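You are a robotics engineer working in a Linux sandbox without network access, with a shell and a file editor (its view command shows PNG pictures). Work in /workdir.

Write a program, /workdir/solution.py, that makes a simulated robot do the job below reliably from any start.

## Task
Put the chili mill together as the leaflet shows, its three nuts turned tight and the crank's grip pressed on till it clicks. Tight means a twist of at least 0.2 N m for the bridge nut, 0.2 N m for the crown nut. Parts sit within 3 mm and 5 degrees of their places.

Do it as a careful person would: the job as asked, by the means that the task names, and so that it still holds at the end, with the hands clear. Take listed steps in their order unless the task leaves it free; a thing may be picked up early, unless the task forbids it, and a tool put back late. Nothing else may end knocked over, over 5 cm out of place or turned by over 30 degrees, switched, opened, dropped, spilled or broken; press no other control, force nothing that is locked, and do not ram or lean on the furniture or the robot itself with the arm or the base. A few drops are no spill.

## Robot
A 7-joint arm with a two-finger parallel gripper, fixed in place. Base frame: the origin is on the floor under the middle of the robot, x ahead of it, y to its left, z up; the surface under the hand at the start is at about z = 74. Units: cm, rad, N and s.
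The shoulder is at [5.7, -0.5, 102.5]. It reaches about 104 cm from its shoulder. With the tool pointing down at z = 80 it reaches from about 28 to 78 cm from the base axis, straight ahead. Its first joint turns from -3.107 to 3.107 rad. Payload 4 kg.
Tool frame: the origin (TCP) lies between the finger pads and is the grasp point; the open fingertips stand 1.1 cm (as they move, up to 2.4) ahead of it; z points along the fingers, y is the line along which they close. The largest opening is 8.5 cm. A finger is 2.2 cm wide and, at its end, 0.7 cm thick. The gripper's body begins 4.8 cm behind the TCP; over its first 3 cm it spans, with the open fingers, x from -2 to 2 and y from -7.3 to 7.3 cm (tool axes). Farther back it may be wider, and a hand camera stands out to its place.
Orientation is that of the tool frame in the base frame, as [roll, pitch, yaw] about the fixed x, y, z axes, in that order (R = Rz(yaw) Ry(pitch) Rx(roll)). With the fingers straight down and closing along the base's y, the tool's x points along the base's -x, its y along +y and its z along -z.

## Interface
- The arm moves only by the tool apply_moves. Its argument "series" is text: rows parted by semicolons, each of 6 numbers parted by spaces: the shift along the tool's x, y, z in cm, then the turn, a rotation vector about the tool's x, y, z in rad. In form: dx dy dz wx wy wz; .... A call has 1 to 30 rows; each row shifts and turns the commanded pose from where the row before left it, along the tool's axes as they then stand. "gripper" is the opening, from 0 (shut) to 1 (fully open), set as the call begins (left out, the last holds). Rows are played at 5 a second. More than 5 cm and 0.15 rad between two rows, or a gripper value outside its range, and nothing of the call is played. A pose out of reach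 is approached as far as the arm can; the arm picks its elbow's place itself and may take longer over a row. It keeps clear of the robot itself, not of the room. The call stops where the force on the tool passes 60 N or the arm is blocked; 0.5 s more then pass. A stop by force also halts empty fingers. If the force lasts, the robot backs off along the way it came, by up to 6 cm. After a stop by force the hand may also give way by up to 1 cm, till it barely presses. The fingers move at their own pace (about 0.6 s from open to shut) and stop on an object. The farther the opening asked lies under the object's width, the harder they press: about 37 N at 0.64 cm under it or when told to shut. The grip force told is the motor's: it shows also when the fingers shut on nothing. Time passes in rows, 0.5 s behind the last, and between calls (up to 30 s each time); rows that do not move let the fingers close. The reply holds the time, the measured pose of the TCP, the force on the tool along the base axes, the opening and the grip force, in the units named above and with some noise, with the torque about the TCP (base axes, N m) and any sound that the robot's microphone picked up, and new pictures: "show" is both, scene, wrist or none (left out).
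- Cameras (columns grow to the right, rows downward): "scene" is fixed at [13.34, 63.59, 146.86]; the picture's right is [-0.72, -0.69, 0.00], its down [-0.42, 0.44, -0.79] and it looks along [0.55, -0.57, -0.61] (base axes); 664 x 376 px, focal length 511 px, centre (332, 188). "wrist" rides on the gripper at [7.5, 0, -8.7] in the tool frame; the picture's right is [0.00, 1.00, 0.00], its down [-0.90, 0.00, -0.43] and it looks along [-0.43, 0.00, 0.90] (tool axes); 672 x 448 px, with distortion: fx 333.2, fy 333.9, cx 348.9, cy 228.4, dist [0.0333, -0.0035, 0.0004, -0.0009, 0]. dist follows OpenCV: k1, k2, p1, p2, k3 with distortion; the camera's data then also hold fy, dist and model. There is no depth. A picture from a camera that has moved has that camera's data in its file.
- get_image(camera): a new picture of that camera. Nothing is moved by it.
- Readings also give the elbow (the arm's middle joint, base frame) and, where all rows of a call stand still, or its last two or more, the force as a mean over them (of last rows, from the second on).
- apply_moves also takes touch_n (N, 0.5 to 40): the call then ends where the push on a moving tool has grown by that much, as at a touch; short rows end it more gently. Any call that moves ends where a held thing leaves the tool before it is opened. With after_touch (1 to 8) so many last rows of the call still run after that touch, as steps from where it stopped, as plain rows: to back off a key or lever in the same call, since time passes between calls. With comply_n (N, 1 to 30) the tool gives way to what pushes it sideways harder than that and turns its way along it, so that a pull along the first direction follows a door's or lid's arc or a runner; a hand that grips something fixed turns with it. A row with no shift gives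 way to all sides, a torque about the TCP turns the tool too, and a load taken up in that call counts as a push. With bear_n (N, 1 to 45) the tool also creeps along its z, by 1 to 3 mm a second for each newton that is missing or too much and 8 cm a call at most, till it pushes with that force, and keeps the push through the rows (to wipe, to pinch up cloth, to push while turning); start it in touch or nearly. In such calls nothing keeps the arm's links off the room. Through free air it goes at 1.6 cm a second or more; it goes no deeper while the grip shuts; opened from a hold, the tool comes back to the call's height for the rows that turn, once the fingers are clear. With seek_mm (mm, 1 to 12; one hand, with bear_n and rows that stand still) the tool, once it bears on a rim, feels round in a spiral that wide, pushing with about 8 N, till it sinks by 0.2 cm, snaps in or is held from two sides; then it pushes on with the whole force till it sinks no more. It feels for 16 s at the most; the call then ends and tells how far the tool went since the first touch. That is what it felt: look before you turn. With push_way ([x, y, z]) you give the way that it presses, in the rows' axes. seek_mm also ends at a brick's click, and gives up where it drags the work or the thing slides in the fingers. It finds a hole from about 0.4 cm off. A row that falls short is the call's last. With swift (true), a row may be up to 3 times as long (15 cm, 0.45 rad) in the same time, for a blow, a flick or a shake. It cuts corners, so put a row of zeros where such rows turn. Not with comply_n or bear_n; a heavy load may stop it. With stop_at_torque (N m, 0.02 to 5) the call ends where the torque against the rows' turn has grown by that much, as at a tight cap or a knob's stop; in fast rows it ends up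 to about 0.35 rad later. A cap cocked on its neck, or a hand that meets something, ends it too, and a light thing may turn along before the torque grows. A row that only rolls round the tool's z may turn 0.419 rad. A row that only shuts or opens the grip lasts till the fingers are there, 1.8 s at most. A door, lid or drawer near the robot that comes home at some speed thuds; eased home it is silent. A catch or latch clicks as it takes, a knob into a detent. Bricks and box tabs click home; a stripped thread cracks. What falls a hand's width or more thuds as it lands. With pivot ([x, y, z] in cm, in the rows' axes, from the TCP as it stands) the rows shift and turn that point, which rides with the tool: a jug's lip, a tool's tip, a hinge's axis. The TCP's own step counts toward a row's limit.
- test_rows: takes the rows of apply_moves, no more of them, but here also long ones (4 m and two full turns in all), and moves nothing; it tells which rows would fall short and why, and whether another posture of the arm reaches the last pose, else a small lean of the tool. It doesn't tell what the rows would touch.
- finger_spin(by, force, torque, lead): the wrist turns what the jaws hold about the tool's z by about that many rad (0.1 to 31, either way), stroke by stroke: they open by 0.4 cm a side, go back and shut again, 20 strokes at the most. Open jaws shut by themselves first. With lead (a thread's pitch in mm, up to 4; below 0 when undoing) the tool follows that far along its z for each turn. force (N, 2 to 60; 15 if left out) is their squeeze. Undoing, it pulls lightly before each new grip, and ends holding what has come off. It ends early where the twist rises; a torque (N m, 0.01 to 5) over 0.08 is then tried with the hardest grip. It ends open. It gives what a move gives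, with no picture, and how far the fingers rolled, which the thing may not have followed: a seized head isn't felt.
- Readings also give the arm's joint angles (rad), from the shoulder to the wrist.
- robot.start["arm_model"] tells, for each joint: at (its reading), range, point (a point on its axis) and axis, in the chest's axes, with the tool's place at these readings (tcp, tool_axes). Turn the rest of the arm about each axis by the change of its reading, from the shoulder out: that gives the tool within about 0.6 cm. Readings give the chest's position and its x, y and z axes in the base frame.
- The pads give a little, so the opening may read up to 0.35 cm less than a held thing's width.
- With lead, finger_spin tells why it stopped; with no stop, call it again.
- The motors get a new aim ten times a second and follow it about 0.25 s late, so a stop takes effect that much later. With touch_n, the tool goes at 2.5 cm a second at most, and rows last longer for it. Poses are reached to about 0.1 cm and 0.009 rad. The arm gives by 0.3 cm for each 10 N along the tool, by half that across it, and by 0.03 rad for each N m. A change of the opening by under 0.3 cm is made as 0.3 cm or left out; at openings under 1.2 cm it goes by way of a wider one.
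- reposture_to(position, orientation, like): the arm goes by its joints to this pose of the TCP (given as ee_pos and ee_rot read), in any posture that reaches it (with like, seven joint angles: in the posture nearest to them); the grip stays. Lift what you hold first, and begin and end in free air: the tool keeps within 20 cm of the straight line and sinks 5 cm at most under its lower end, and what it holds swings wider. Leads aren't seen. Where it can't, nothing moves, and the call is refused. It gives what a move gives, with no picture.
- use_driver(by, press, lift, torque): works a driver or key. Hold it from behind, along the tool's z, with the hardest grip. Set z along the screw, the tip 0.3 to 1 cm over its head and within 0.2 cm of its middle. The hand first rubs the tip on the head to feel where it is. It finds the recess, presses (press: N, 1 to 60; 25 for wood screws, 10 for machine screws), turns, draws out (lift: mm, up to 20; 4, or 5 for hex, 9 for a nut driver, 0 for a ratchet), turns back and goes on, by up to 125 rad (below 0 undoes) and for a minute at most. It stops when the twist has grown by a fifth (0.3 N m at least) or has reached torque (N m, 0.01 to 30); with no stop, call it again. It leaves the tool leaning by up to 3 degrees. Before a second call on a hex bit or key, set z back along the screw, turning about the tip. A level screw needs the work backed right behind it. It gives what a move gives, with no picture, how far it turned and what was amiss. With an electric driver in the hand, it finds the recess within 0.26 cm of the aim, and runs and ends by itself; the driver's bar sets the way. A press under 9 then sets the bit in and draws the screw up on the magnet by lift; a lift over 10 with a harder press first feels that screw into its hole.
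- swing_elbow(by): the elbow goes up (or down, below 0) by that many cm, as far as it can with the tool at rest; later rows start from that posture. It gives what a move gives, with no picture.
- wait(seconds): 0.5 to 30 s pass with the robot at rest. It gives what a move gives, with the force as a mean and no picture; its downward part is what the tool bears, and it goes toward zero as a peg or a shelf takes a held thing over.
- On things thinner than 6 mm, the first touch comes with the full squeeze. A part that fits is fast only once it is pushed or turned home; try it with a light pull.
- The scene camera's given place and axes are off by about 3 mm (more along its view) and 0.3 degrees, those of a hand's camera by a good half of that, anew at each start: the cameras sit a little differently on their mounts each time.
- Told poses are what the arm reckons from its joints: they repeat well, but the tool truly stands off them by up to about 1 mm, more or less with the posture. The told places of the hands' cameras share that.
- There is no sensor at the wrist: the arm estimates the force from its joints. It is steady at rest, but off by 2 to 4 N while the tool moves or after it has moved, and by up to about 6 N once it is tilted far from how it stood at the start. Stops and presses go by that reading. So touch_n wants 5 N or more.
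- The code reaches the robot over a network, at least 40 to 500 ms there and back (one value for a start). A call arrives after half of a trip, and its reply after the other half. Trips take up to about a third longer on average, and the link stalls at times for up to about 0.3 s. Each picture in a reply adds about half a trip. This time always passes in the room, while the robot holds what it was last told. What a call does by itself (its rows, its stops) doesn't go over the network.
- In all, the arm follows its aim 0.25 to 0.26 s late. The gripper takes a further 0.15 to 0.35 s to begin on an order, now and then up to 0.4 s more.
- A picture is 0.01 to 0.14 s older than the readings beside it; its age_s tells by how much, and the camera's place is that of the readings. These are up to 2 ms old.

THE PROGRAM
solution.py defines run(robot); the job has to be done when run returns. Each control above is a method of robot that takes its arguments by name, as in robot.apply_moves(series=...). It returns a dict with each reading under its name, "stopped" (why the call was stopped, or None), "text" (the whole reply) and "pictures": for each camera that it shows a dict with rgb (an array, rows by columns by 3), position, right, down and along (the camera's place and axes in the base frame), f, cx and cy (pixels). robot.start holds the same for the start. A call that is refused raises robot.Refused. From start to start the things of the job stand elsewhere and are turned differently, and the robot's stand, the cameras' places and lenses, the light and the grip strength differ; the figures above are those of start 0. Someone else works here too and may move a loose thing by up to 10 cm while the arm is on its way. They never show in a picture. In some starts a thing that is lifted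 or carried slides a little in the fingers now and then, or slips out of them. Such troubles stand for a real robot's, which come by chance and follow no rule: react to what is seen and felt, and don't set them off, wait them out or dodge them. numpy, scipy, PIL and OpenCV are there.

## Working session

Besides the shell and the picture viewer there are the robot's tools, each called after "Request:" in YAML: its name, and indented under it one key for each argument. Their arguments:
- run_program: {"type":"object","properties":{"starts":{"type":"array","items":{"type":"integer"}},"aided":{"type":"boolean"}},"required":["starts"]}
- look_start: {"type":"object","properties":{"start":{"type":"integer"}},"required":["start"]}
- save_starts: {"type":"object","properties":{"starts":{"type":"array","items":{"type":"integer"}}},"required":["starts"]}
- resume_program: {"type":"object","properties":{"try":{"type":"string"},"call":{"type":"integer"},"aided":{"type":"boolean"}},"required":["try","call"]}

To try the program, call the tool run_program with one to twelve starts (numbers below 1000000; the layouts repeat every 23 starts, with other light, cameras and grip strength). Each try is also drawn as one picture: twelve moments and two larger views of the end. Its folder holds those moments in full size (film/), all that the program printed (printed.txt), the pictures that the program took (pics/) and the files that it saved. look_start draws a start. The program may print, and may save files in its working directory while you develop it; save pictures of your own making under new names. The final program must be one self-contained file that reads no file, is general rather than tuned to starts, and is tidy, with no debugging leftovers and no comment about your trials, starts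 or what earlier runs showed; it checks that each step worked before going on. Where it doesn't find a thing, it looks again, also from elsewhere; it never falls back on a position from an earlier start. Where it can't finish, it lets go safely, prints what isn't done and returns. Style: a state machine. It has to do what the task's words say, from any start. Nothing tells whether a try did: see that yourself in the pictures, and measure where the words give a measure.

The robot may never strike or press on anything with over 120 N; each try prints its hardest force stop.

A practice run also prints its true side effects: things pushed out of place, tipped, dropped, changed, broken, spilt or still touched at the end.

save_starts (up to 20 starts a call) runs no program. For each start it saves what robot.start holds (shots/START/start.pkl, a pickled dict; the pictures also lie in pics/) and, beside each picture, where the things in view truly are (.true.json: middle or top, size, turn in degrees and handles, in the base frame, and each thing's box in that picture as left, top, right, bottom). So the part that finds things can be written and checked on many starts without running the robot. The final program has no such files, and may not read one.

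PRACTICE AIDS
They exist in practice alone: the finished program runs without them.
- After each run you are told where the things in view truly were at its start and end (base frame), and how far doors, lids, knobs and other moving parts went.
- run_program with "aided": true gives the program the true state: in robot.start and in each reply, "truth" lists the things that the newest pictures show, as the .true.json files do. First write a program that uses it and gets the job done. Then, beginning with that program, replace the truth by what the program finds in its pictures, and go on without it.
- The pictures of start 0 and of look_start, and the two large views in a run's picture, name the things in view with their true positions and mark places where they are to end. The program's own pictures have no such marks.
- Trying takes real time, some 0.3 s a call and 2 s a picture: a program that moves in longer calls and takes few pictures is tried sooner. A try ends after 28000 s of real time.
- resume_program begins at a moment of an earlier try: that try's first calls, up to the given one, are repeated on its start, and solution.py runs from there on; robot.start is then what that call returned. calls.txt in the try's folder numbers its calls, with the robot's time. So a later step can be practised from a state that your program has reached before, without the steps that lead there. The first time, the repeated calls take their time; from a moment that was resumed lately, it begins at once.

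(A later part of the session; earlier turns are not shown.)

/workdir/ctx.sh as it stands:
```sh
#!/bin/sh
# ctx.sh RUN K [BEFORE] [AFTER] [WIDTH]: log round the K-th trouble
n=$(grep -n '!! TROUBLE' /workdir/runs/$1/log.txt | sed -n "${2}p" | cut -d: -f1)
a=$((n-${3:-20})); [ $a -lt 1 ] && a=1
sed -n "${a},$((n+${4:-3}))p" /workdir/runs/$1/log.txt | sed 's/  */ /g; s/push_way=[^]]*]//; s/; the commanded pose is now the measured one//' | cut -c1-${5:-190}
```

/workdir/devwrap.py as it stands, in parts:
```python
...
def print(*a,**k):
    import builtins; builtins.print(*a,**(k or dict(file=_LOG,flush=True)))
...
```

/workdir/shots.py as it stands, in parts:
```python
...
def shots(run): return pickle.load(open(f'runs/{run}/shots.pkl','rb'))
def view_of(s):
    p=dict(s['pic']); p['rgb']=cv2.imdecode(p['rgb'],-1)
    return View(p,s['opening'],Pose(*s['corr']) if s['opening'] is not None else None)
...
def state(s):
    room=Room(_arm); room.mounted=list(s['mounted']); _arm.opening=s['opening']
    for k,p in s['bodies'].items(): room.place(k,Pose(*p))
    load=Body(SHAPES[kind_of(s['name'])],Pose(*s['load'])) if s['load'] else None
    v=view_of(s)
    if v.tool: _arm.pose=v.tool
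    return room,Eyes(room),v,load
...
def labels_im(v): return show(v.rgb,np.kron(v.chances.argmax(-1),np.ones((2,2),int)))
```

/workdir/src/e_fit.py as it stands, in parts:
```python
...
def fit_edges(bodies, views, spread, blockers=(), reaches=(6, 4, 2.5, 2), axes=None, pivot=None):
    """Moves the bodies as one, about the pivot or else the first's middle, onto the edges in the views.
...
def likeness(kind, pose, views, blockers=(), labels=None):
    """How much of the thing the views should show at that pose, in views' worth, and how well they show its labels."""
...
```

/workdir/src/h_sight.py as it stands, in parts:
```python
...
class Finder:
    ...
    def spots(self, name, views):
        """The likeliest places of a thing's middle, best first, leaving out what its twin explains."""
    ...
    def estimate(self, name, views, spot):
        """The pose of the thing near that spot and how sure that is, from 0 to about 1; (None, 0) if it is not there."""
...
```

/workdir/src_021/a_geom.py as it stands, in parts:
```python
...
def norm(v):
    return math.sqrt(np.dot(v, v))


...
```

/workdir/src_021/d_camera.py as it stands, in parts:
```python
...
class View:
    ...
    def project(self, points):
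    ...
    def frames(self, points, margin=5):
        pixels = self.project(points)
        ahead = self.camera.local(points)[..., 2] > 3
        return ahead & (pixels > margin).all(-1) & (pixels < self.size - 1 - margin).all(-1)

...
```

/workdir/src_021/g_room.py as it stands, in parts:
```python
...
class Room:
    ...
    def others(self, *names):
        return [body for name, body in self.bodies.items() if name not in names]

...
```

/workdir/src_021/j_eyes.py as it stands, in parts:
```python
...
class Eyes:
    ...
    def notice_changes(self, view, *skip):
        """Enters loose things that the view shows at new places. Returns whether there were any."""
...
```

Request:
run_program:
  starts: [184,185,187,192,193]
  aided: true

```text
start 184: the program ran to its end; ended at 805 s after 386 calls; force stops 0; side effects: none; picture: runs/022_start184/film.png
truly, at the start (base frame, cm): mill case middle [67.2, -0.8, 84.3], turned -90.0 degrees; spice till middle [45.6, 4.6, 75.5], turned 1.0 degrees; cone burr middle [68.7, 13.2, 76.8], turned -90.0 degrees; ring burr middle [74.0, 22.3, 76.2], turned 62.0 degrees; spacer sleeve middle [54.1, 30.1, 75.7], turned -58.0 degrees; mill hopper middle [72.9, 33.4, 76.9], turned -98.0 degrees; mill bridge middle [76.7, -21.3, 76.6], turned -90.0 degrees; thrust washer middle [60.7, -26.8, 76.2], turned -90.0 degrees; setting collar middle [46.6, -29.3, 74.5], turned 47.0 degrees; mill crank middle [69.2, -19.7, 77.0], turned -90.0 degrees; bridge nut middle [44.4, -11.3, 74.7], turned 30.0 degrees; bridge nut middle [58.0, -16.3, 75.9], turned 87.0 degrees; crown nut middle [44.3, -16.3, 75.1], turned 166.0 degrees; crank grip middle [54.3, -9.8, 76.6], turned -146.0 degrees; mill board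 middle [65.2, -0.8, 75.2], turned -90.0 degrees
truly, at the end (base frame, cm): mill case middle [67.2, -0.8, 84.3], turned -90.0 degrees; spice till middle [68.1, -0.8, 78.2], turned -90.0 degrees; spacer sleeve middle [69.6, -0.8, 86.6], turned 32.0 degrees; mill hopper middle [69.6, -0.7, 85.3], turned -35.0 degrees; mill bridge middle [69.8, -0.7, 88.9], turned -90.0 degrees; thrust washer middle [60.7, -26.8, 76.2], turned -90.0 degrees; setting collar middle [46.6, -29.3, 74.5], turned 47.0 degrees; mill crank middle [41.7, 22.6, 75.4], turned 134.0 degrees; bridge nut middle [69.7, 4.9, 90.6], turned 88.0 degrees; bridge nut middle [58.0, -16.3, 75.9], turned 87.0 degrees; crown nut middle [44.3, -16.3, 75.1], turned 166.0 degrees; crank grip middle [54.5, -10.1, 76.6], turned -58.0 degrees; mill board middle [65.2, -0.8, 75.2], turned -90.0 degrees

start 185: the program ran to its end; ended at 1213 s after 783 calls; force stops 0; side effects: none; picture: runs/022_start185/film.png
truly, at the start (base frame, cm): mill case middle [62.2, 14.2, 84.3], turned -90.0 degrees; spice till middle [41.1, 25.9, 76.2], turned -11.0 degrees; cone burr middle [56.0, 45.6, 76.2], turned -140.0 degrees; ring burr middle [71.3, 30.2, 76.2], turned 40.0 degrees; spacer sleeve middle [55.3, 28.1, 76.9], turned 36.0 degrees; mill hopper middle [65.4, 41.2, 78.1], turned 83.0 degrees; mill bridge middle [71.7, -6.3, 76.6], turned -90.0 degrees; thrust washer middle [55.7, -11.8, 76.2], turned -90.0 degrees; setting collar middle [43.2, -8.7, 75.3], turned 35.0 degrees; mill crank middle [64.1, -4.1, 76.6], turned -2.0 degrees; bridge nut middle [45.1, -18.0, 74.7], turned 1.0 degrees; bridge nut middle [50.1, -14.7, 75.9], turned -135.0 degrees; crown nut middle [48.1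, 14.9, 76.3], turned 10.0 degrees; crank grip middle [41.1, 4.5, 75.4], turned -151.0 degrees
truly, at the end (base frame, cm): mill case middle [62.1, 14.2, 84.3], turned -90.0 degrees; spice till middle [63.0, 14.2, 78.2], turned -89.0 degrees; cone burr middle [58.9, 48.3, 75.2], turned 2.0 degrees; ring burr middle [71.3, 30.2, 76.2], turned 40.0 degrees; spacer sleeve middle [55.3, 28.1, 76.9], turned 36.0 degrees; mill bridge middle [71.7, -6.3, 76.6], turned -90.0 degrees; thrust washer middle [55.7, -11.8, 76.2], turned -90.0 degrees; setting collar middle [43.2, -8.7, 75.3], turned 35.0 degrees; mill crank middle [60.2, 37.9, 76.1], turned 68.0 degrees; bridge nut middle [47.3, 41.9, 76.5], turned 50.0 degrees; bridge nut middle [50.1, -14.7, 75.9], turned -135.0 degrees; crown nut middle [48.1, 14.9, 76.3], turned 10.0 degrees; crank grip middle [41.1, 4.5, 75.4], turned -151.0 degrees; mill board middle [60.2, 14.2, 75.2], turned -90.0 degrees; leaflet middle [88.1, 40.5, 87.3], turned -88.0 degrees

start 187: the program ran to its end; ended at 1069 s after 479 calls; force stops 0; side effects: none; picture: runs/022_start187/film.png
truly, at the start (base frame, cm): mill case middle [62.8, -11.2, 84.3], turned 6.0 degrees; spice till middle [44.6, 8.9, 76.7], turned -40.0 degrees; cone burr middle [63.1, 4.8, 76.8], turned -108.0 degrees; ring burr middle [71.2, 3.7, 76.2], turned -90.0 degrees; spacer sleeve middle [49.8, -6.1, 76.9], turned 122.0 degrees; mill hopper middle [69.0, 22.6, 76.9], turned -150.0 degrees; mill bridge middle [71.7, -31.3, 76.6], turned -90.0 degrees; thrust washer middle [55.7, -36.8, 76.2], turned -90.0 degrees; setting collar middle [53.0, -47.2, 74.5], turned -17.0 degrees; mill crank middle [76.8, -38.3, 75.9], turned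 -99.0 degrees; bridge nut middle [39.2, -30.1, 74.7], turned 36.0 degrees; bridge nut middle [42.8, -23.3, 74.7], turned 102.0 degrees; crown nut middle [48.6, -17.8, 76.3], turned -172.0 degrees; crank grip middle [41.5, -2.7, 75.4], turned -69.0 degrees
truly, at the end (base frame, cm): mill case middle [62.8, -11.2, 84.3], turned 6.0 degrees; spice till middle [62.7, -10.3, 78.2], turned 7.0 degrees; cone burr middle [62.5, -8.6, 83.3], turned 100.0 degrees; ring burr middle [62.6, -8.8, 82.7], turned 93.0 degrees; mill hopper middle [62.7, -8.8, 85.3], turned -178.0 degrees; mill bridge middle [62.6, -8.8, 88.9], turned 7.0 degrees; thrust washer middle [55.7, -36.8, 76.2], turned -90.0 degrees; setting collar middle [53.0, -47.2, 74.5], turned -17.0 degrees; mill crank middle [50.9, -28.4, 76.6], turned -23.0 degrees; bridge nut middle [39.2, -30.1, 74.7], turned 36.0 degrees; bridge nut middle [56.8, -9.3, 90.6], turned -112.0 degrees; crown nut middle [48.6, -17.8, 76.3], turned -172.0 degrees; crank grip middle [41.5, -2.7, 75.4], turned -69.0 degrees; mill board middle [60.2, -10.8, 75.2], turned -90.0 degrees

start 192: the program ran to its end; ended at 1161 s after 574 calls; force stops 0; side effects: none; picture: runs/022_start192/film.png
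truly, at the start (base frame, cm): mill case middle [39.8, -55.1, 84.3], turned -135.0 degrees; spice till middle [41.3, -26.1, 76.5], turned 16.0 degrees; cone burr middle [55.9, -33.5, 76.8], turned -31.0 degrees; ring burr middle [50.1, -47.5, 76.2], turned 138.0 degrees; spacer sleeve middle [26.6, -37.6, 75.7], turned -40.0 degrees; mill hopper middle [63.9, -37.8, 78.1], turned 37.0 degrees; mill bridge middle [32.1, -76.4, 76.6], turned -135.0 degrees; thrust washer middle [16.9, -68.9, 76.2], turned -135.0 degrees; setting collar middle [3.4, -69.7, 74.5], turned -113.0 degrees; mill crank middle [23.1, -68.1, 76.6], turned 48.0 degrees; bridge nut middle [28.5, -43.6, 75.9], turned 129.0 degrees; bridge nut middle [20.0, -47.9, 75.3], turned -135.0 degrees; crown nut middle [10.0, -75.2, 75.1], turned -111.0 degrees; crank grip middle [14.4, -57.0, 76.6], turned -39.0 degrees
truly, at the end (base frame, cm): mill case middle [39.9, -55.1, 84.3], turned -135.0 degrees; spice till middle [40.5, -55.8, 78.2], turned -135.0 degrees; cone burr middle [41.6, -57.0, 83.3], turned 32.0 degrees; ring burr middle [41.7, -56.9, 82.7], turned -135.0 degrees; mill hopper middle [41.7, -57.0, 85.3], turned 40.0 degrees; mill bridge middle [41.6, -56.9, 88.9], turned -135.0 degrees; thrust washer middle [16.9, -68.9, 76.2], turned -135.0 degrees; setting collar middle [3.4, -69.7, 74.5], turned -113.0 degrees; mill crank middle [47.9, -39.9, 76.6], turned -25.0 degrees; bridge nut middle [45.7, -52.9, 90.6], turned -152.0 degrees; bridge nut middle [20.0, -47.9, 75.3], turned -135.0 degrees; crown nut middle [10.0, -75.2, 75.1], turned -111.0 degrees; crank grip middle [14.2, -57.3, 76.6], turned -125.0 degrees; mill board middle [38.5, -53.7, 75.2], turned -135.0 degrees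; leaflet middle [75.7, -55.0, 87.3], turned -135.0 degrees

start 193: the program ran to its end; ended at 1130 s after 621 calls; force stops 0; side effects: none; picture: runs/022_start193/film.png
truly, at the start (base frame, cm): mill case middle [62.2, -0.8, 84.3], turned -90.0 degrees; spice till middle [51.6, 29.6, 76.7], turned 156.0 degrees; cone burr middle [60.8, 10.9, 76.8], turned -126.0 degrees; ring burr middle [72.7, 12.8, 76.2], turned 8.0 degrees; spacer sleeve middle [43.2, 6.3, 75.7], turned 119.0 degrees; mill hopper middle [66.5, 27.4, 78.1], turned 71.0 degrees; mill bridge middle [71.7, -21.3, 76.6], turned -90.0 degrees; thrust washer middle [55.7, -26.8, 76.2], turned -90.0 degrees; setting collar middle [54.9, -33.3, 74.5], turned -104.0 degrees; mill crank middle [63.1, -24.6, 76.8], turned -159.0 degrees; bridge nut middle [47.2, 12.0, 75.9], turned 108.0 degrees; bridge nut middle [47.8, -5.7, 75.9], turned 71.0 degrees; crown nut middle [41.1, -5.2, 75.1], turned -121.0 degrees; crank grip middle [43.4, -35.0, 75.4], turned 50.0 degrees; mill board middle [60.2, -0.8, 75.2], turned -90.0 degrees
truly, at the end (base frame, cm): mill case middle [62.2, -0.8, 84.3], turned -90.0 degrees; cone burr middle [64.7, -0.8, 83.3], turned -56.0 degrees; ring burr middle [64.7, -0.7, 82.7], turned 72.0 degrees; mill hopper middle [64.7, -0.7, 85.3], turned -24.0 degrees; mill bridge middle [64.8, -0.7, 88.9], turned 90.0 degrees; thrust washer middle [55.7, -26.8, 76.2], turned -90.0 degrees; setting collar middle [54.9, -33.3, 74.5], turned -104.0 degrees; mill crank middle [63.1, -24.6, 76.8], turned -158.0 degrees; bridge nut middle [58.0, -16.7, 76.5], turned 158.0 degrees; bridge nut middle [47.8, -5.7, 75.9], turned 71.0 degrees; crown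 nut middle [41.1, -5.2, 75.1], turned -121.0 degrees; crank grip middle [43.4, -35.0, 75.4], turned 50.0 degrees; leaflet middle [88.5, 29.7, 87.3], turned -89.0 degrees; mill board middle [60.2, -0.8, 75.2], turned -90.0 degrees
```

```bash
cd /workdir; for d in runs/022_*; do echo "#### $d"; grep -E "UPSET|NOPLAN|TROUBLE|^END|transfer:|CRASH|off_seat|not done|== (release|give_up)" $d/log.txt | grep -v "transfer:.*NONE" | sed -E 's/ \([0-9.]+s\)//; s/ cost.*//; s/  transfer: /T:/; s/== release /R:/; s/ left.*//; s/ err .*tilt/ tilt/; s/  off_seat: /S:/' | cut -c1-90 | tr '\n' '|' | cut -c1-2300; echo; done
```

```text
#### runs/022_start184
T:first nut pitch -32|UPSET first nut 0.0|R:first nut|UPSET first nut -1.0|NOPLAN first nut|T:hopper pitch 32|UPSET hopper 0.0|R:hopper|T:cone pitch 40|UPSET cone 0.0|R:cone|T:crank pitch 56|UPSET crank 0.0|R:crank|UPSET DONE|T:till pitch 16|R:till|S:till -0.12 tilt 0/0|T:cone pitch 56|R:cone|S:cone 0.04 tilt 0/0|T:ring pitch 40|R:ring|S:ring -0.09 tilt 1/0|T:sleeve pitch 0|R:sleeve|S:sleeve 0.14 tilt 0/0|T:hopper pitch 32|R:hopper|S:hopper -0.02 tilt 0/0|T:bridge pitch 16|R:bridge|S:bridge 0.07 tilt 1/0|T:first nut pitch -40|R:first nut|T:first nut pitch 0|S:first nut 0.4 tilt 0/0|T:crank pitch -48|R:crank|END crank axis [-0.07  0.1   0.99]|

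#### runs/022_start185
T:first nut pitch -32|UPSET first nut 0.0|R:first nut|T:first nut pitch -125|UPSET first nut -1.0|T:hopper pitch 32|UPSET hopper 0.0|R:hopper|T:hopper pitch 125|UPSET hopper -1.0|R:hopper|T:cone pitch 56|UPSET cone 0.0|!! TROUBLE the arm did not get there: stopped in row 4: the held thing|T:crank pitch -32|UPSET crank 0.0|R:crank|UPSET DONE|T:till pitch 16|R:till|S:till -0.11 tilt 0/0|!! TROUBLE the cone is not in sight|!! TROUBLE the cone is not in sight|!! TROUBLE the cone is not in sight|!! TROUBLE the cone is not in sight|!! TROUBLE the cone is not in sight|!! TROUBLE the cone is not in sight|!! TROUBLE the cone is not in sight|!! TROUBLE the cone is not in sight|!! TROUBLE the cone is not in sight|!! TROUBLE the cone is not in sight|!! TROUBLE the cone is not in sight|!! TROUBLE the cone is not in sight|!! TROUBLE the cone is not in sight|!! TROUBLE the cone is not in sight|!! TROUBLE the cone is not in sight|!! TROUBLE the cone is not in sight|== give_up cone|not done: cone, ring, sleeve, hopper, bridge, first nut, second nut, washer, collar, crank|

#### runs/022_start187
T:first nut pitch 40|UPSET first nut 0.0|R:first nut|T:first nut pitch 135|UPSET first nut -1.0|R:first nut|T:hopper pitch 32|UPSET hopper 0.0|R:hopper|T:cone pitch -32|UPSET cone 0.0|R:cone|T:crank pitch 40|UPSET crank 0.0|R:crank|UPSET DONE|T:till pitch 0|R:till|S:till 0.05 tilt 0/0|T:cone pitch 56|R:cone|S:cone -0.03 tilt 0/0|T:ring pitch 40|R:ring|S:ring -0.05 tilt 1/0|T:sleeve pitch 0|R:sleeve|S:sleeve -0.07 tilt 0/0|T:hopper pitch 32|R:hopper|S:hopper -0.17 tilt 1/0|T:bridge pitch 16|R:bridge|S:bridge -0.03 tilt 0/0|T:first nut pitch -125|R:first nut|T:first nut pitch -90|R:first nut|T:first nut pitch -48|R:first nut|T:first nut pitch 0|S:first nut 0.51 tilt 0/0|T:crank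 pitch 56|!! TROUBLE the crank is not between the fingers|T:crank pitch 56|R:crank|END crank axis [ 0.12 -0.04  0.99]|

#### runs/022_start192
T:first nut pitch -40|UPSET first nut 0.0|R:first nut|UPSET first nut -1.0|NOPLAN first nut|T:hopper pitch 32|UPSET hopper 0.0|R:hopper|T:cone pitch -32|UPSET cone 0.0|R:cone|T:crank pitch 48|UPSET crank 0.0|R:crank|UPSET DONE|T:till pitch 0|R:till|S:till -0.07 tilt 0/0|T:cone pitch 56|T:cone pitch 56|T:cone pitch 56|T:cone pitch 56|T:cone pitch 56|T:cone pitch 56|T:cone pitch 56|!! TROUBLE the cone is not where it was measured|T:cone pitch 56|!! TROUBLE the cone is not between the fingers|S:cone -0.02 tilt 1/0|T:ring pitch 40|R:ring|S:ring -0.1 tilt 0/0|T:sleeve pitch 8|!! TROUBLE the arm did not get there: stopped in row 7: the held thing|T:sleeve pitch 8|R:sleeve|S:sleeve -0.02 tilt 1/0|T:hopper pitch 32|R:hopper|S:hopper -0.01 tilt 1/0|T:bridge pitch 32|R:bridge|S:bridge -0.07 tilt 0/0|T:first nut pitch -40|R:first nut|T:first nut pitch 0|S:first nut 0.38 tilt 0/0|T:crank pitch 56|R:crank|END crank axis [ 0.11 -0.05  0.99]|

#### runs/022_start193
T:first nut pitch -32|UPSET first nut 0.0|R:first nut|UPSET first nut -1.0|NOPLAN first nut|T:hopper pitch 32|UPSET hopper 0.0|R:hopper|T:cone pitch -32|UPSET cone 0.0|R:cone|T:crank pitch 56|UPSET crank 0.0|!! TROUBLE the arm did not get there: stopped in row 3: the held thing|UPSET DONE|T:till pitch 16|R:till|S:till -0.1 tilt 0/0|T:cone pitch 56|R:cone|S:cone -0.0 tilt 0/0|T:ring pitch 40|R:ring|S:ring -0.14 tilt 0/0|T:sleeve pitch 0|R:sleeve|S:sleeve -0.13 tilt 1/0|T:hopper pitch 32|R:hopper|S:hopper -0.03 tilt 0/0|T:bridge pitch 0|R:bridge|S:bridge -0.06 tilt 0/0|!! TROUBLE there is no place to see the first nut from|!! TROUBLE there is no place to see the first nut from|!! TROUBLE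 there is no place to see the first nut from|!! TROUBLE there is no place to see the first nut from|!! TROUBLE there is no place to see the first nut from|!! TROUBLE there is no place to see the first nut from|!! TROUBLE there is no place to see the first nut from|!! TROUBLE there is no place to see the first nut from|!! TROUBLE there is no place to see the first nut from|!! TROUBLE there is no place to see the first nut from|!! TROUBLE there is no place to see the first nut from|!! TROUBLE there is no place to see the first nut from|!! TROUBLE there is no place to see the first nut from|!! TROUBLE there is no place to see the first nut from|!! TROUBLE there is no place to see the first nut from|!! TROUBLE there is no place to see the first nut from|== give_up first nut|not done: first nut, second nut, washer, collar, crank, crown, grip|
```

```bash
cd /workdir && ./ctx.sh 022_start193 2 14 12 170; echo ......; grep -n "estimate: hopper" runs/022_start18[457]/log.txt | sed -E 's/ at .* axis/ axis/; s/\([0-9.]+s\)//' | cut -c11-150 | awk 'NR%2==0' | head -24
```

```text
 #298 t641 10 rows bear_n=8  seek_mm=4 -> [64.77 -0.69 90.7 ] F[0.6 0.7 0.6] w2.19 the tool went since the first touch: [0.0, 0.16, -3.8] | stopped in row 10: it sank and
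== release bridge left -0.02
 #299 t643 3 rows gripper=0.35 -> [64.77 -0.69 90.7 ] F[0.8 0.9 0.4] w2.97 
 #300 t645 5 rows -> [64.75 -0.74 94.71] F[0.4 0.2 1.8] w2.97 
== verify bridge
 #301 t646 3 rows gripper=1.0 -> [64.74 -0.72 94.68] F[0.6 0.1 1.7] w8.53 
 #302 t648 3 rows -> [ 64.7 -1.02 100.18] F[ 0.1 -0.5 -0.5] w8.53 
 #303 picture 84 wrist
 mill_again: share True case [64.72 -0.88 75.19] -90.32 (0.2s)
 off_seat: bridge -0.06 err [-0.05 -0.13 0.03] tilt 0/0 (0.2s)
SAVED 303
== choose bridge
== plan_mounting first nut
 #304 picture 85 scene
!! TROUBLE there is no place to see the first nut from
plan_mounting: there is no place to see the first nut from
== recover first nut
 #305 t650 3 rows -> [ 64.7 -1.03 100.18] F[ 0.1 -0.5 -0.5] w8.53 
 #306 t651 3 rows gripper=1.0 -> [ 64.7 -1.02 100.18] F[ 0.1 -0.5 -0.5] w8.53 
 #307 t653 5 rows -> [ 64.72 -1.1 104.22] F[0.7 0.9 1. ] w8.53 
== survey first nut
 #308 t654 2 rows -> [ 61.71 -3.34 101.7 ] F[1.9 0.9 0.5] w8.53 
 #309 picture 86 wrist
 mill_again: share True case [64.73 -0.9 75.19] -90.05 (0.2s)
 #310 t660 22 rows -> [ 66.88 2.98 100.91] F[-0.7 0.7 -0.5] w8.53 
 #311 picture 87 wrist
 mill_again: share True case [64.64 -0.75 75.19] -90.43 (0.3s)
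......
tart184/log.txt:88:  estimate: hopper 1 views merit 1.41 axis [-0.  0.  1.] err [-0.06  0.02  0.1 ] tilt 0/0 
tart184/log.txt:224:  estimate: hopper 7 views merit 1.20 axis [-0.37  0.86  0.35] err [ 0.05 -0.    0.06] tilt 70/70 
tart184/log.txt:443:  estimate: hopper 2 views merit 1.23 axis [-0.37  0.86  0.34] err [ 0.02 -0.05 -0.  ] tilt 70/70 
tart185/log.txt:117:  estimate: hopper 1 views merit 1.27 axis [-0.  0.  1.] err [0.01 0.01 0.  ] tilt 0/0 
tart185/log.txt:153:  estimate: hopper 1 views merit 1.28 axis [0.11 0.93 0.35] err [-0.04  0.14  0.  ] tilt 70/70 
tart185/log.txt:278:  estimate: hopper 7 views merit 0.99 axis [-0. -0. -1.]  
tart185/log.txt:450:  estimate: hopper 7 views merit 1.03 axis [-0.  0. -1.] err [ 0.04  0.18 -0.  ] tilt 180/180 
tart185/log.txt:562:  estimate: hopper 7 views merit 1.06 axis [-0.  0. -1.] err [ 0.03  0.18 -0.  ] tilt 180/180 
tart185/log.txt:680:  estimate: hopper 7 views merit 1.07 axis [-0.  0. -1.] err [ 0.03  0.18 -0.  ] tilt 180/180 
tart185/log.txt:798:  estimate: hopper 7 views merit 1.05 axis [-0.  0. -1.] err [ 0.02  0.16 -0.  ] tilt 180/180 
tart185/log.txt:910:  estimate: hopper 7 views merit 1.08 axis [-0. -0. -1.] err [ 0.    0.16 -0.  ] tilt 180/180 
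tart185/log.txt:1022:  estimate: hopper 7 views merit 1.08 axis [-0.  0. -1.] err [ 0.03  0.17 -0.  ] tilt 180/180 
tart185/log.txt:1140:  estimate: hopper 7 views merit 1.10 axis [-0. -0. -1.] err [ 0.05  0.18 -0.  ] tilt 180/180 
tart187/log.txt:24:  estimate: hopper 7 views merit 0.91 axis [-0.  0.  1.] err [ 0.06 -0.03 -0.  ] tilt 0/0 
tart187/log.txt:121:  estimate: hopper 1 views merit 1.24 axis [-0.   -0.01  1.  ] err [0.04 0.04 0.1 ] tilt 0/0 
tart187/log.txt:253:  estimate: hopper 7 views merit 1.07 axis [ 0.38 -0.86  0.34] err [ 0.03 -0.13 -0.  ] tilt 70/70 
tart187/log.txt:467:  estimate: hopper 2 views merit 1.27 axis [ 0.38 -0.86  0.34] err [ 0.02 -0.06 -0.01] tilt 70/70 
```

```bash
cd /workdir && ./ctx.sh 022_start185 1 4 45 150 | grep -v "picture\|rows" ; echo .......; grep -n -E "cone" runs/022_start192/log.txt | sed -n '16,60p' | grep -v "==" | sed -E 's/\([0-9.]+s\)//' | cut -c1-170
```

```text
== lift cone left -4.90
== carry cone left -1.92
!! TROUBLE the arm did not get there: stopped in row 4: the held thing left the tool
== recover cone left 10.17
 estimate: crank 1 views merit 1.21 at [64.28 -3.8 77.16] axis [0.05 0. 1. ] err [0.18 0.3 0.56] tilt 3/7 (0.2s)
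 estimate: crank 2 views merit 1.49 at [64.17 -4.04 76.54] axis [ 0.12 -0.02 0.99] err [ 0.07 0.06 -0.06] tilt 7/7 (0.4s)
 transfer: crank pitch -32 cost 2.2+1.3 open 1.7 (11.6s)
UPSET crank 0.0
== take crank
 confirm: [-0.03 0.06 0. ] err [ 0.04 0.1 -0.06] tilt 7/7 (0.1s)
 in_hand: moved [ 0.07 0.02 -0.13] turned 0.5 share 0.60 err [ 0.06 0.04 -0.02] tilt 8/7 (0.1s)
== lift crank left -1.46
== carry crank left 1.59
== align crank left 2.64
 in_hand: moved [-0. -0.02 -0.03] turned 0.9 share 0.61 err [0.02 0.11 0.07] tilt 91/91 (0.1s)
== insert crank left 2.74
== release crank left 0.23
UPSET DONE
== survey crank
.......
310:  estimate: cone 3 views merit 0.96 at [ 54.28 -30.99  76.61] axis [ 0.71  0.64 -0.28] err [-0.02  0.01  0.21] tilt 107/103 
311:  transfer: cone pitch 56 cost 1.5+0.9 open 3.9 
326:  estimate: cone 1 views merit 0.79 at [ 53.11 -32.41  77.66] axis [-0.32 -0.59  0.74] err [-1.19 -1.41  1.26] tilt 42/103 
329:  estimate: cone 2 views merit 1.11 at [ 54.26 -31.01  76.62] axis [ 0.71  0.64 -0.29] err [-0.04 -0.01  0.22] tilt 107/103 
330:  transfer: cone pitch 56 cost 1.5+0.9 open 3.9 
345:  estimate: cone 1 views merit 0.83 at [ 53.91 -31.45  75.81] axis [ 0.44  0.32 -0.84] err [-0.39 -0.45 -0.59] tilt 147/103 
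349:  estimate: cone 2 views merit 1.10 at [ 54.29 -30.95  76.53] axis [ 0.74  0.64 -0.22] err [-0.01  0.05  0.13] tilt 103/103 
350:  transfer: cone pitch 56 cost 1.5+0.7 open 3.9 
364:  estimate: cone 1 views merit 1.06 at [ 54.4  -30.77  76.34] axis [ 0.74  0.64 -0.22] err [ 0.1   0.23 -0.06] tilt 103/103 
367:  estimate: cone 2 views merit 1.00 at [ 54.28 -30.99  76.57] axis [ 0.74  0.64 -0.22] err [-0.02  0.01  0.17] tilt 103/103 
370:  estimate: cone 3 views merit 1.07 at [ 54.28 -30.94  76.52] axis [ 0.73  0.64 -0.23] err [-0.02  0.06  0.12] tilt 103/103 
371:  transfer: cone pitch 56 cost 1.5+0.7 open 3.9 
385:  estimate: cone 1 views merit 0.82 at [ 53.11 -32.38  77.61] axis [-0.32 -0.59  0.74] err [-1.19 -1.38  1.21] tilt 42/103 
388:  estimate: cone 2 views merit 1.13 at [ 54.25 -31.    76.61] axis [ 0.72  0.64 -0.28] err [-0.05 -0.    0.21] tilt 106/103 
389:  transfer: cone pitch 56 cost 1.5+0.9 open 3.9 
404:  estimate: cone 1 views merit 0.78 at [ 54.33 -30.82  76.19] axis [ 0.66  0.64 -0.39] err [ 0.03  0.18 -0.21] tilt 113/103 
407:  estimate: cone 2 views merit 1.05 at [ 54.24 -31.03  76.62] axis [ 0.7   0.65 -0.3 ] err [-0.06 -0.03  0.22] tilt 107/103 
410:  estimate: cone 3 views merit 0.94 at [ 54.22 -31.04  76.6 ] axis [ 0.7   0.64 -0.31] err [-0.08 -0.04  0.2 ] tilt 108/103 
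411:  transfer: cone pitch 56 cost 1.5+1.0 open 3.9 
425:  estimate: cone 1 views merit 0.82 at [ 53.09 -32.38  77.63] axis [-0.33 -0.59  0.74] err [-1.21 -1.38  1.23] tilt 42/103 
428:  estimate: cone 2 views merit 1.11 at [ 54.24 -31.02  76.63] axis [ 0.72  0.64 -0.28] err [-0.06 -0.02  0.23] tilt 107/103 
429:  transfer: cone pitch 56 cost 1.5+0.9 open 3.9 
436:!! TROUBLE the cone is not where it was measured
437:take: the cone is not where it was measured
```

```bash
cd /workdir && cat > t10.py <<'E'
from shots import *
def crop(v,p,h=45,s=240):
    u=np.clip(v.project(p).astype(int),h,v.size-h); a=v.rgb[u[1]-h:u[1]+h,u[0]-h:u[0]+h,::-1]; b=labels_im(v)[u[1]-h:u[1]+h,u[0]-h:u[0]+h]
    return np.vstack([cv2.resize(a,(s,s),interpolation=cv2.INTER_CUBIC),cv2.resize(b,(s,s),interpolation=cv2.INTER_NEAREST)])
if __name__=='__main__':
    S=shots('022_start185'); p=np.array([58.9,48.3,75.2]); k=[i for i,s in enumerate(S) if s['tag']=='survey' and s['mounted']][:15]; vs=[view_of(S[i]) for i in k]
    print(k); sel=[v for v in vs if v.frames(p)]; row1=np.hstack([crop(v,p,s=200) for v in sel[:7]]+[np.zeros((400,200,3),np.uint8)]*max(0,7-len(sel)))
    room,eyes,v,_=state(S[k[-1]]); print('spots',eyes.finder.spots('cone',vs),eyes.finder.estimate('cone',vs,p)[1],{n:b.middle for n,b in room.bodies.items() if norm(b.middle-p)<14})
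    S=shots('022_start192'); k=[i for i,s in enumerate(S) if s['tag']=='take' and s['name']=='cone' and s['mounted']]; print(k)
    row2=np.hstack([crop(view_of(S[i]),np.array([54.3,-31,76.4]),60,200) for i in [k[0]-2,k[0]-1,k[0],k[1],k[-3],k[-2],k[-1]]])
    cv2.imwrite('v/a.png',np.vstack([row1,row2]))
    room,eyes,v,_=state(S[k[0]]); b=room.bodies['cone']; bl=room.others('cone','leaflet'); print(likeness('cone',b.pose,[v],bl),fit_edges([b],[v],[0.3,0.3,0.01,0,0,0.02],bl,(10,6,3,2))[1],eyes.notice_changes(v,'cone'))
    S=shots('022_start193'); room,eyes,v,_=state(S[84]); b=room.bodies['first nut']; print({n:x.middle for n,x in room.bodies.items()},b.pose.axis)
E
export OPENBLAS_NUM_THREADS=1; python t10.py; grep -n "estimate: first nut" runs/022_start193/log.txt | sed -n 1,12p | cut -c1-170;  grep -n "estimate: cone" runs/022_start185/log.txt | sed -n 4,10p | cut -c1-170; sed -n '470,500p' runs/022_start192/log.txt | grep -v picture | cut -c1-150
```

```text
[74, 75, 76, 77, 78, 79, 80, 81, 82, 83, 84, 85, 86, 87, 88]
spots [] 0.0 {'first nut': array([47.275, 42.144, 76.53 ]), 'crank': array([60.226, 38.127, 76.067])}
[53, 57, 61, 66, 70, 75, 79, 92, 93]
(np.float64(1.0), 0.22215342277261776) 0.4588503655953606 False
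{'board': array([60.15 , -0.72 , 75.138]), 'leaflet': array([88.45 , 30.116, 87.253]), 'case': array([62.211, -0.845, 84.52 ]), 'second nut': array([47.702, -5.658, 75.95 ]), 'washer': array([ 55.641, -26.76 ,  76.169]), 'collar': array([ 54.748, -33.289,  74.5  ]), 'crown': array([40.964, -5.166, 75.1  ]), 'grip': array([ 43.503, -34.797,  76.317]), 'first nut': array([ 39.704,  17.844, 155.236]), 'crank': array([ 62.981, -24.549,  76.626]), 'till': array([63.198, -0.852, 78.495]), 'cone': array([64.742, -0.884, 83.391]), 'ring': array([64.7  , -0.829, 82.651]), 'sleeve': array([64.703, -0.862, 86.616]), 'hopper': array([64.668, -0.778, 85.364]), 'bridge': array([64.71 , -0.865, 88.995])} [ 0.211 -0.9    0.383]
27:  estimate: first nut 7 views merit 1.17 at [47.06 12.09 75.95] axis [0. 0. 1.] err [-0.14  0.09  0.05] tilt 0/0 (0.7s)
44:  estimate: first nut 1 views merit 1.50 at [47.13 11.99 75.95] axis [ 0. -0.  1.] err [-0.07 -0.01  0.05] tilt 0/0 (0.3s)
47:  estimate: first nut 2 views merit 1.45 at [47.12 11.98 75.95] axis [ 0. -0.  1.] err [-0.08 -0.02  0.05] tilt 0/0 (0.5s)
77:  estimate: first nut 1 views merit 1.03 at [ 57.96 -16.76  76.53] axis [-0.39 -0.92  0.  ] err [-0.04 -0.06  0.03] tilt 90/90 (0.3s)
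80:  estimate: first nut 2 views merit 0.97 at [ 58.02 -16.65  76.53] axis [-0.43 -0.9  -0.  ] err [0.02 0.05 0.03] tilt 90/90 (0.6s)
83:  estimate: first nut 3 views merit 0.90 at [ 57.99 -16.7   76.53] axis [-0.39 -0.92 -0.  ] err [-0.01 -0.    0.03] tilt 90/90 (0.8s)
222:  estimate: first nut 7 views merit 0.30 at [ 57.91 -16.64  76.53] axis [-0.41 -0.91 -0.  ] err [-0.09  0.06  0.03] tilt 90/90 (0.9s)
223:  estimate: first nut 7 views none (0.4s)
224:  estimate: first nut 7 views none (0.0s)
225:  estimate: first nut 7 views merit 0.54 at [ 39.7   17.84 155.24] axis [ 0.21 -0.9   0.38] err [-18.3   34.54  78.74] tilt 68/90 (0.0s)
551:  estimate: first nut 7 views merit 0.32 at [ 57.88 -16.58  76.53] axis [-0.41 -0.91 -0.  ] err [-0.12  0.12  0.03] tilt 90/90 (1.0s)
588:  estimate: first nut 7 views merit 0.22 at [ 58.33 -16.82  76.53] axis [-0.43 -0.9  -0.  ] err [ 0.33 -0.12  0.03] tilt 90/90 (1.0s)
51:  estimate: cone 15 views merit 0.34 at [55.94 45.93 76.34] axis [0.   0.49 0.87] err [-0.06  0.33  0.14] tilt 29/32 (0.2s)
52:  estimate: cone 15 views none (0.7s)
57:  estimate: cone 2 views merit 1.18 at [55.95 45.69 76.22] axis [-0.    0.52  0.85] err [-0.05  0.09  0.02] tilt 32/32 (0.1s)
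189:  estimate: cone 1 views merit 1.17 at [56.02 45.79 76.54] axis [0.01 0.51 0.86] err [0.02 0.19 0.34] tilt 31/32 (0.1s)
192:  estimate: cone 2 views merit 1.07 at [55.95 45.66 76.26] axis [-0.    0.54  0.84] err [-0.05  0.06  0.06] tilt 33/32 (0.1s)
274:  estimate: cone 7 views none (0.5s)
275:  estimate: cone 7 views none (0.4s)
  estimate: first nut 7 views merit 0.19 at [-18.22 -51.29  76.18] axis [ 0.57  0.57 -0.59] err [-38.22  -3.39   0.88] tilt 126/90 (0.2s)
  estimate: second nut 7 views merit 0.92 at [ 19.9  -47.76  75.33] axis [-0.75  0.66 -0.  ] err [-0.1   0.14  0.03] tilt 90/90 (1.0s)
  estimate: second nut 7 views merit 0.36 at [ 53.45 -31.57  76.67] axis [ 0.62  0.62 -0.48] err [5.25 6.23 0.17] tilt 119/90 (0.6s)
  estimate: second nut 7 views merit 0.19 at [-18.22 -51.29  76.18] axis [ 0.57  0.57 -0.59] err [-38.22  -3.39   0.88] tilt 126/90 (0.2s)
  estimate: washer 7 views merit 1.65 at [ 16.87 -68.79  76.27] axis [-0.  0.  1.] err [-0.03  0.11  0.07] tilt 0/0 (0.4s)
  estimate: collar 7 views merit 1.50 at [  3.35 -69.55  74.5 ] axis [-0. -0.  1.] err [-0.05  0.15  0.  ] tilt 0/0 (0.2s)
  estimate: crank 7 views merit 0.94 at [  5.22 -53.44  75.06] axis [ 0.68 -0.73 -0.03] err [-0.08  0.16  0.16] tilt 92/90 (0.4s)
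  estimate: crown 7 views merit 1.32 at [  9.92 -75.11  75.1 ] axis [0. 0. 1.] err [-0.08  0.09  0.  ] tilt 0/0 (0.3s)
  estimate: grip 7 views merit 1.46 at [ 14.15 -57.14  76.59] axis [ 0.83 -0.56  0.  ] err [-0.05  0.16 -0.01] tilt 90/90 (0.6s)
SAVED 271
== choose cone
== plan_mounting cone
   #273 t557 17 rows  -> [ 53.54 -32.03  83.46] F[-0.4 -0.4 -1.1] w8.53 
  estimate: cone 1 views merit 0.98 at [ 54.34 -30.86  76.41] axis [ 0.71  0.64 -0.28] err [0.04 0.14 0.01] tilt 106/103 (0.1s)
   #275 t561 18 rows  -> [ 52.95 -30.33  83.07] F[ 0.5 -0.1 -1.1] w8.53 
  estimate: cone 2 views merit 1.06 at [ 54.22 -31.05  76.69] axis [ 0.7   0.64 -0.32] err [-0.08 -0.05  0.29] tilt 108/103 (0.2s)
  transfer: cone pitch 56 cost 1.5+1.0 open 3.9 (0.4s)
== take cone
   #277 t564 3 rows gripper=0.46 -> [ 52.92 -30.34  83.04] F[ 0.8  0.  -1.1] w3.88 
   #278 t569 20 rows touch_n=18 -> [ 58.39 -27.25  79.91] F[ 3.6 -0.2 -3.3] w3.88 
  confirm: [ 0.22  0.23 -0.  ] err [0.15 0.17 0.28] tilt 108/103 (0.2s)
   #280 t571 7 rows touch_n=10 -> [ 56.58 -29.01  77.74] F[ 3.  -0.2 -2.3] w3.88 
   #281 t572 2 rows  -> [ 56.67 -28.92  77.74] F[ 3.8 -0.3 -1.6] w3.88 
   #282 t573 2 rows  -> [ 56.51 -28.92  77.67] F[ 3.6 -0.3 -2.2] w3.88 
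   #283 t575 3 rows gripper=0.13 -> [ 56.53 -28.93  77.69] F[ 3.2  0.  -1.7] w1.88 
  in_hand: moved [-0.09  0.01  0.44] turned 4.6 share 0.62 err [-0.16 -0.1   0.14] tilt 104/103 (0.4s)
```

View /workdir/v/a.png

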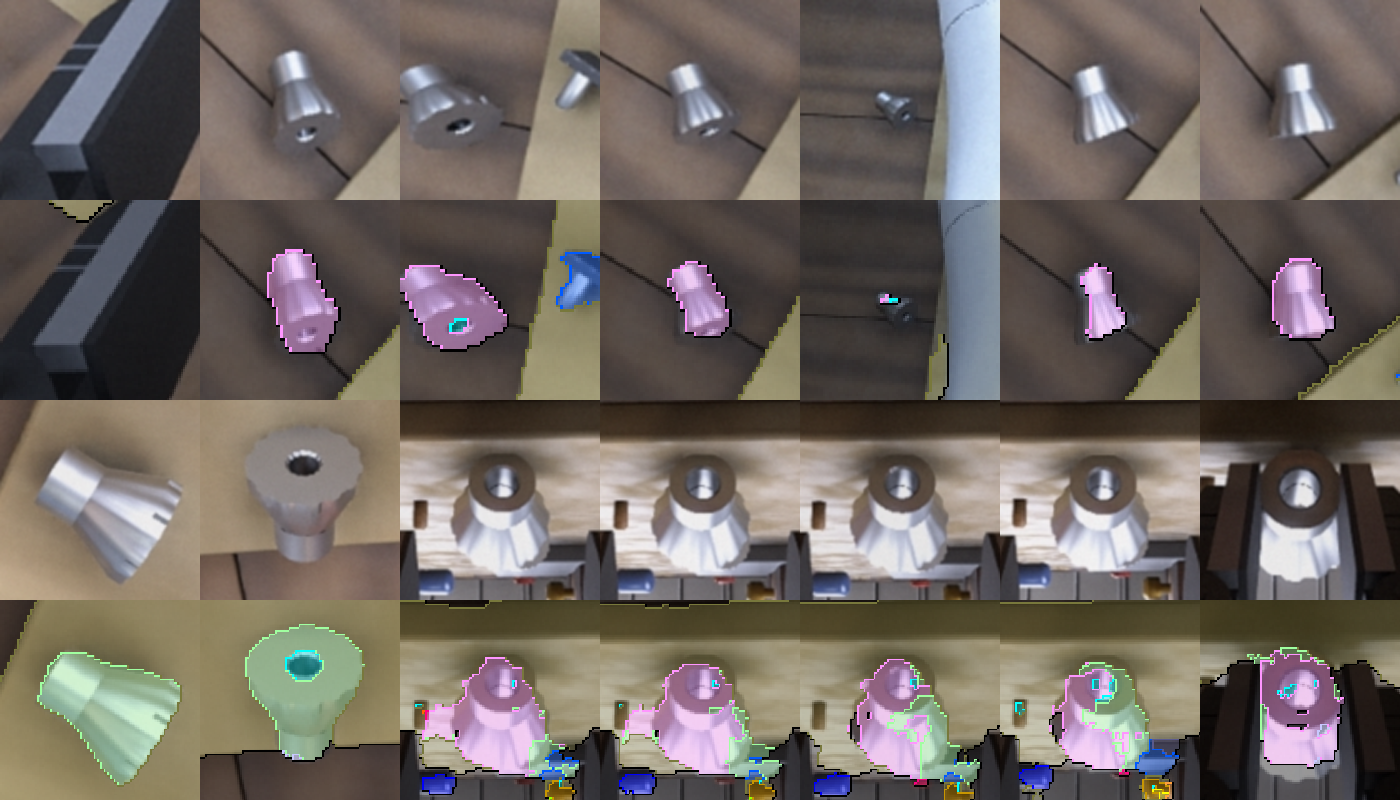

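```bash
cd /workdir && cat labels2.py | cut -c1-220; tail -4 train4.log | cut -c1-250; head -3 train4.log | cut -c1-200; ls train | wc -l; du -sh train; grep -n "argv\|glob\|def batch\|def sample" train.py | cut -c1-220
```

```text
"labels for the pictures of job runs: python labels2.py PART NPARTS 'runs/01[567]_*'"
from labels import *
import collections
def view_of(s):
    p=dict(s['pic']); p['rgb']=cv2.imdecode(p['rgb'],-1)
    return View(p,s['opening'],Pose(*s['corr']) if s['opening'] is not None else None)
def cam_of(s):
    p=dict(s['pic']); p['rgb']=np.zeros((448,672,3),np.uint8) if s['opening'] is not None else np.zeros((376,664,3),np.uint8)
    v=View(p,s['opening'],Pose(*s['corr']) if s['opening'] is not None else None); v.rgb=None; return v
def same(a,b,k):
    return norm(np.subtract(a['centre'],b['centre']))<0.16 and abs(a['tilt']-b['tilt'])<3 and (k in ROUND and a['tilt']%180<2 or abs(wrap(np.radians(a['yaw']-b['yaw'])))<0.04)
def episodes(S):
    E=[]
    for i,s in enumerate(S):
        for t in s['truth'] or []:
            k=NAMES.get(t['name'])
            if not k: continue
            e=next((e for e in E[::-1] if e['k']==k and same(e['t'],t,k)),None)
            if e is None: e=dict(k=k,t=t,idx=[]); E.append(e)
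            e['idx'].append(i)
    return E
def solve(e,S,C,view):
    k,t=e['k'],e['t']; sh=SHAPES[k]; mid=np.array(MID[k],float); c=np.array(t['centre'],float); tilt=np.radians(t['tilt']); R0=about_z(np.radians(t['yaw']))
    at=lambda R:Pose(c,R)@Pose(-mid)
    if k=='leaflet': return at(R0),1
    bel=[]
    for i in sorted(set(e['idx']+[min(j+1,len(S)-1) for j in e['idx']])):
        s=S[i]; ps=[Pose(*p) for n,p in s['bodies'].items() if kind_of(n)==k]
        if C[i].tool and s['name'] and kind_of(s['name'])==k:
            for q in (s['load'],s.get('held'),S[min(i+1,len(S)-1)]['load']):
                if q and i in e['idx']: ps.append(C[i].tool@Pose(*q))
        for p in ps:
            if abs(np.linalg.det(p.R)-1)>1e-3 or not np.isfinite(p.R).all(): continue
            for p in [p]+([p@Pose(mid,HAND_DOWN)@Pose(-mid)] if k in EITHER_WAY_UP else []):
                if norm(p(mid)-c)<0.6 and abs(angle_between(p.axis,UP)-tilt)<0.09 and all(norm(p.step_from(b)[3:])>0.03 for b in bel): bel.append(p)
    use=[i for i in e['idx'] if C[i].tool and C[i].frames(c[None])[0]]; use.sort(key=lambda i:norm(C[i].eye-c)); use=use[:3]
    if k=='board':
        good=[p for p in bel if norm(p(mid)-c)<0.3]; return (good[-1] if good else at(R0)),1
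    if k in ROUND and t['tilt']%180<1: return at(turn([tilt,0,0])),1
    V=[view(i) for i in use]
    if not V: return (at(bel[-1].R),1) if bel else (at(R0),1) if t['tilt']==0 else (at(R0),0)
    fit=lambda R,reaches,V=V:fit_edges([Body(sh,at(R))],V,[.04,.04,.04]+[0.02*(t['tilt']>0)]*2+[0.02],reaches=reaches)
    best=max([fit(p.R,(4,3,2)) for p in bel[-3:]]+([fit(R0,(4,3,2))] if t['tilt']==0 else []),key=lambda f:f[1],default=(None,0))
    if best[1]<0.3 and t['tilt']>0:
        Rs=[]
        for a in np.radians(np.arange(0,360,10 if t['tilt']>15 else 45)):
            R=turn(tilt*about_z(a)[:,0])
            if k not in ROUND:
                ps=np.radians(np.arange(0,360,1.)); x=np.array([R@about_z(p)[:,0] for p in ps]); d=np.abs(wrap(np.arctan2(x[:,1],x[:,0])-np.radians(t['yaw'])))+0.02/np.maximum(np.hypot(x[:,0],x[:,1]),1e-3); R=R@about_z(p
            Rs.append(R)
        f=sorted([fit(R,(5,),V[:2]) for R in Rs],key=lambda f:-f[1])[:5]
        best=max([best]+[fit(p.R,(4,3,2)) for p,_ in f],key=lambda f:f[1])
    return best[0] or at(R0),best[1]+0.12*bool(bel)+(t['tilt']==0)
KEEP={'015':dict(survey=.06,locate_case=.06,plan_mounting=.4,take=.5),'016':dict(survey=.2,locate_case=.3,plan_mounting=.5,take=.7),'017':dict(survey=.6,plan_mounting=.5,take=.7)}
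def do(run):
    S=pickle.load(open(f'runs/{run}/shots.pkl','rb')); rng=np.random.default_rng(0); keep=KEEP.get(run[:3],dict(survey=.15,locate_case=.2,plan_mounting=.3,take=.4,align=.5))
    good=[s for s in S if norm(s['corr'][0])>0]
    for s in S: s['corr']=good[0]['corr']
    C=[cam_of(s) for s in S]; view=functools.lru_cache(40)(lambda i:view_of(S[i])); E=episodes(S); out=[]; bad=[]
    for i,s in enumerate(S):
        if rng.random()>keep.get(s['tag'],1) or not s['truth']: continue
        poses={}; unsure=[]; listed=collections.Counter(e['k'] for e in E if i in e['idx'])
        for e in E:
            between=e['idx'][0]<i<e['idx'][-1] and listed[e['k']]<1+(e['k']=='nut')
            if i in e['idx'] or between or e['k'] in('board','leaflet','case') and not listed[e['k']] and e['k'] not in poses:
                if 'sol' not in e:
                    e['sol']=solve(e,S,C,view)
                    if e['sol'][1]<0.22: bad.append(f"{e['k']}t{e['t']['tilt']}s{e['sol'][1]:.2f}")
                key=e['k'] if e['k']!='nut' else 'nutA' if 'nutA' not in poses else 'nutB'
                poses[key]=e['sol'][0]
                if e['sol'][1]<0.22: unsure.append(e)
        if 'board' not in poses: continue
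        v=view_of(s); L=label(v,dict(sorted(poses.items(),key=lambda kv:kv[0]!='board')),s['q'])
        for e in unsure:
            c=np.array(e['t']['centre']); cv2.circle(L,tuple(v.project(c).astype(int).tolist()),int(v.focal[0]*(SHAPES[e['k']].reach+0.3)/max(v.camera.local(c)[2],3)),IGN,-1)
        out.append((s['pic']['rgb'],cv2.imencode('.png',L)[1],s['tag']))
    pickle.dump(out,open(f'train/{run}.pkl','wb')); print(run,len(out),' '.join(bad),flush=True)
if __name__=='__main__':
    runs=sorted((os.path.basename(r) for r in glob.glob(sys.argv[3])),reverse=True)
    for r in runs[int(sys.argv[1])::int(sys.argv[2])]:
        if not os.path.exists(f'train/{r}.pkl'): do(r)
38500 4661 0.18 [94, 95, 88, 87, 88, 72, 58, 84, 71, 68, 79, 69, 92, 88, 72, 76, 82, 70, 86, 90, 53]
39000 4707 0.1786 [93, 94, 87, 87, 89, 75, 59, 91, 71, 69, 76, 77, 91, 88, 71, 67, 82, 67, 86, 93, 53]
39500 4754 0.1821 [94, 94, 88, 84, 88, 65, 53, 86, 72, 64, 68, 67, 92, 88, 70, 72, 81, 72, 88, 90, 59]
40000 4803 0.1811 [94, 95, 86, 86, 86, 68, 57, 90, 59, 65, 76, 66, 91, 89, 71, 73, 81, 74, 88, 90, 53]
1670
500 60 0.2077 [93, 94, 85, 84, 83, 58, 52, 87, 72, 61, 71, 67, 87, 86, 70, 70, 78, 64, 86, 90, 54]
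1000 122 0.2237 [92, 93, 83, 85, 84, 66, 57, 86, 60, 57, 72, 68, 90, 85, 70, 68, 78, 67, 85, 86, 54]
83
1.9G	train
2:import numpy as np,cv2,pickle,glob,sys,time,os
69:def sample(D,spots):
91:    out,steps,lr=sys.argv[1],int(sys.argv[2]),float(sys.argv[3])
92:    D,spots=load(sorted(glob.glob('train/*.pkl'))); print(len(D),flush=True)
96:    if len(sys.argv)>4: z=np.load(sys.argv[4]); P=[z[f'arr_{i}'] for i in range(len(P))]
99:        if t%2500==0 and t<steps-500: del D,spots; D,spots=load(sorted(glob.glob('train/*.pkl')))
```

```bash
cd /workdir && export OPENBLAS_NUM_THREADS=1; (python labels2.py 0 2 'runs/022_*' > l0.log 2>&1 &) ; python labels2.py 1 2 'runs/022_*' > l1.log 2>&1; sleep 45; cat l0.log l1.log | cut -c1-200
```

```text
022_start193 65 
022_start187 56 
022_start184 48 crankt85s0.09
022_start192 63 
022_start185 66 
```

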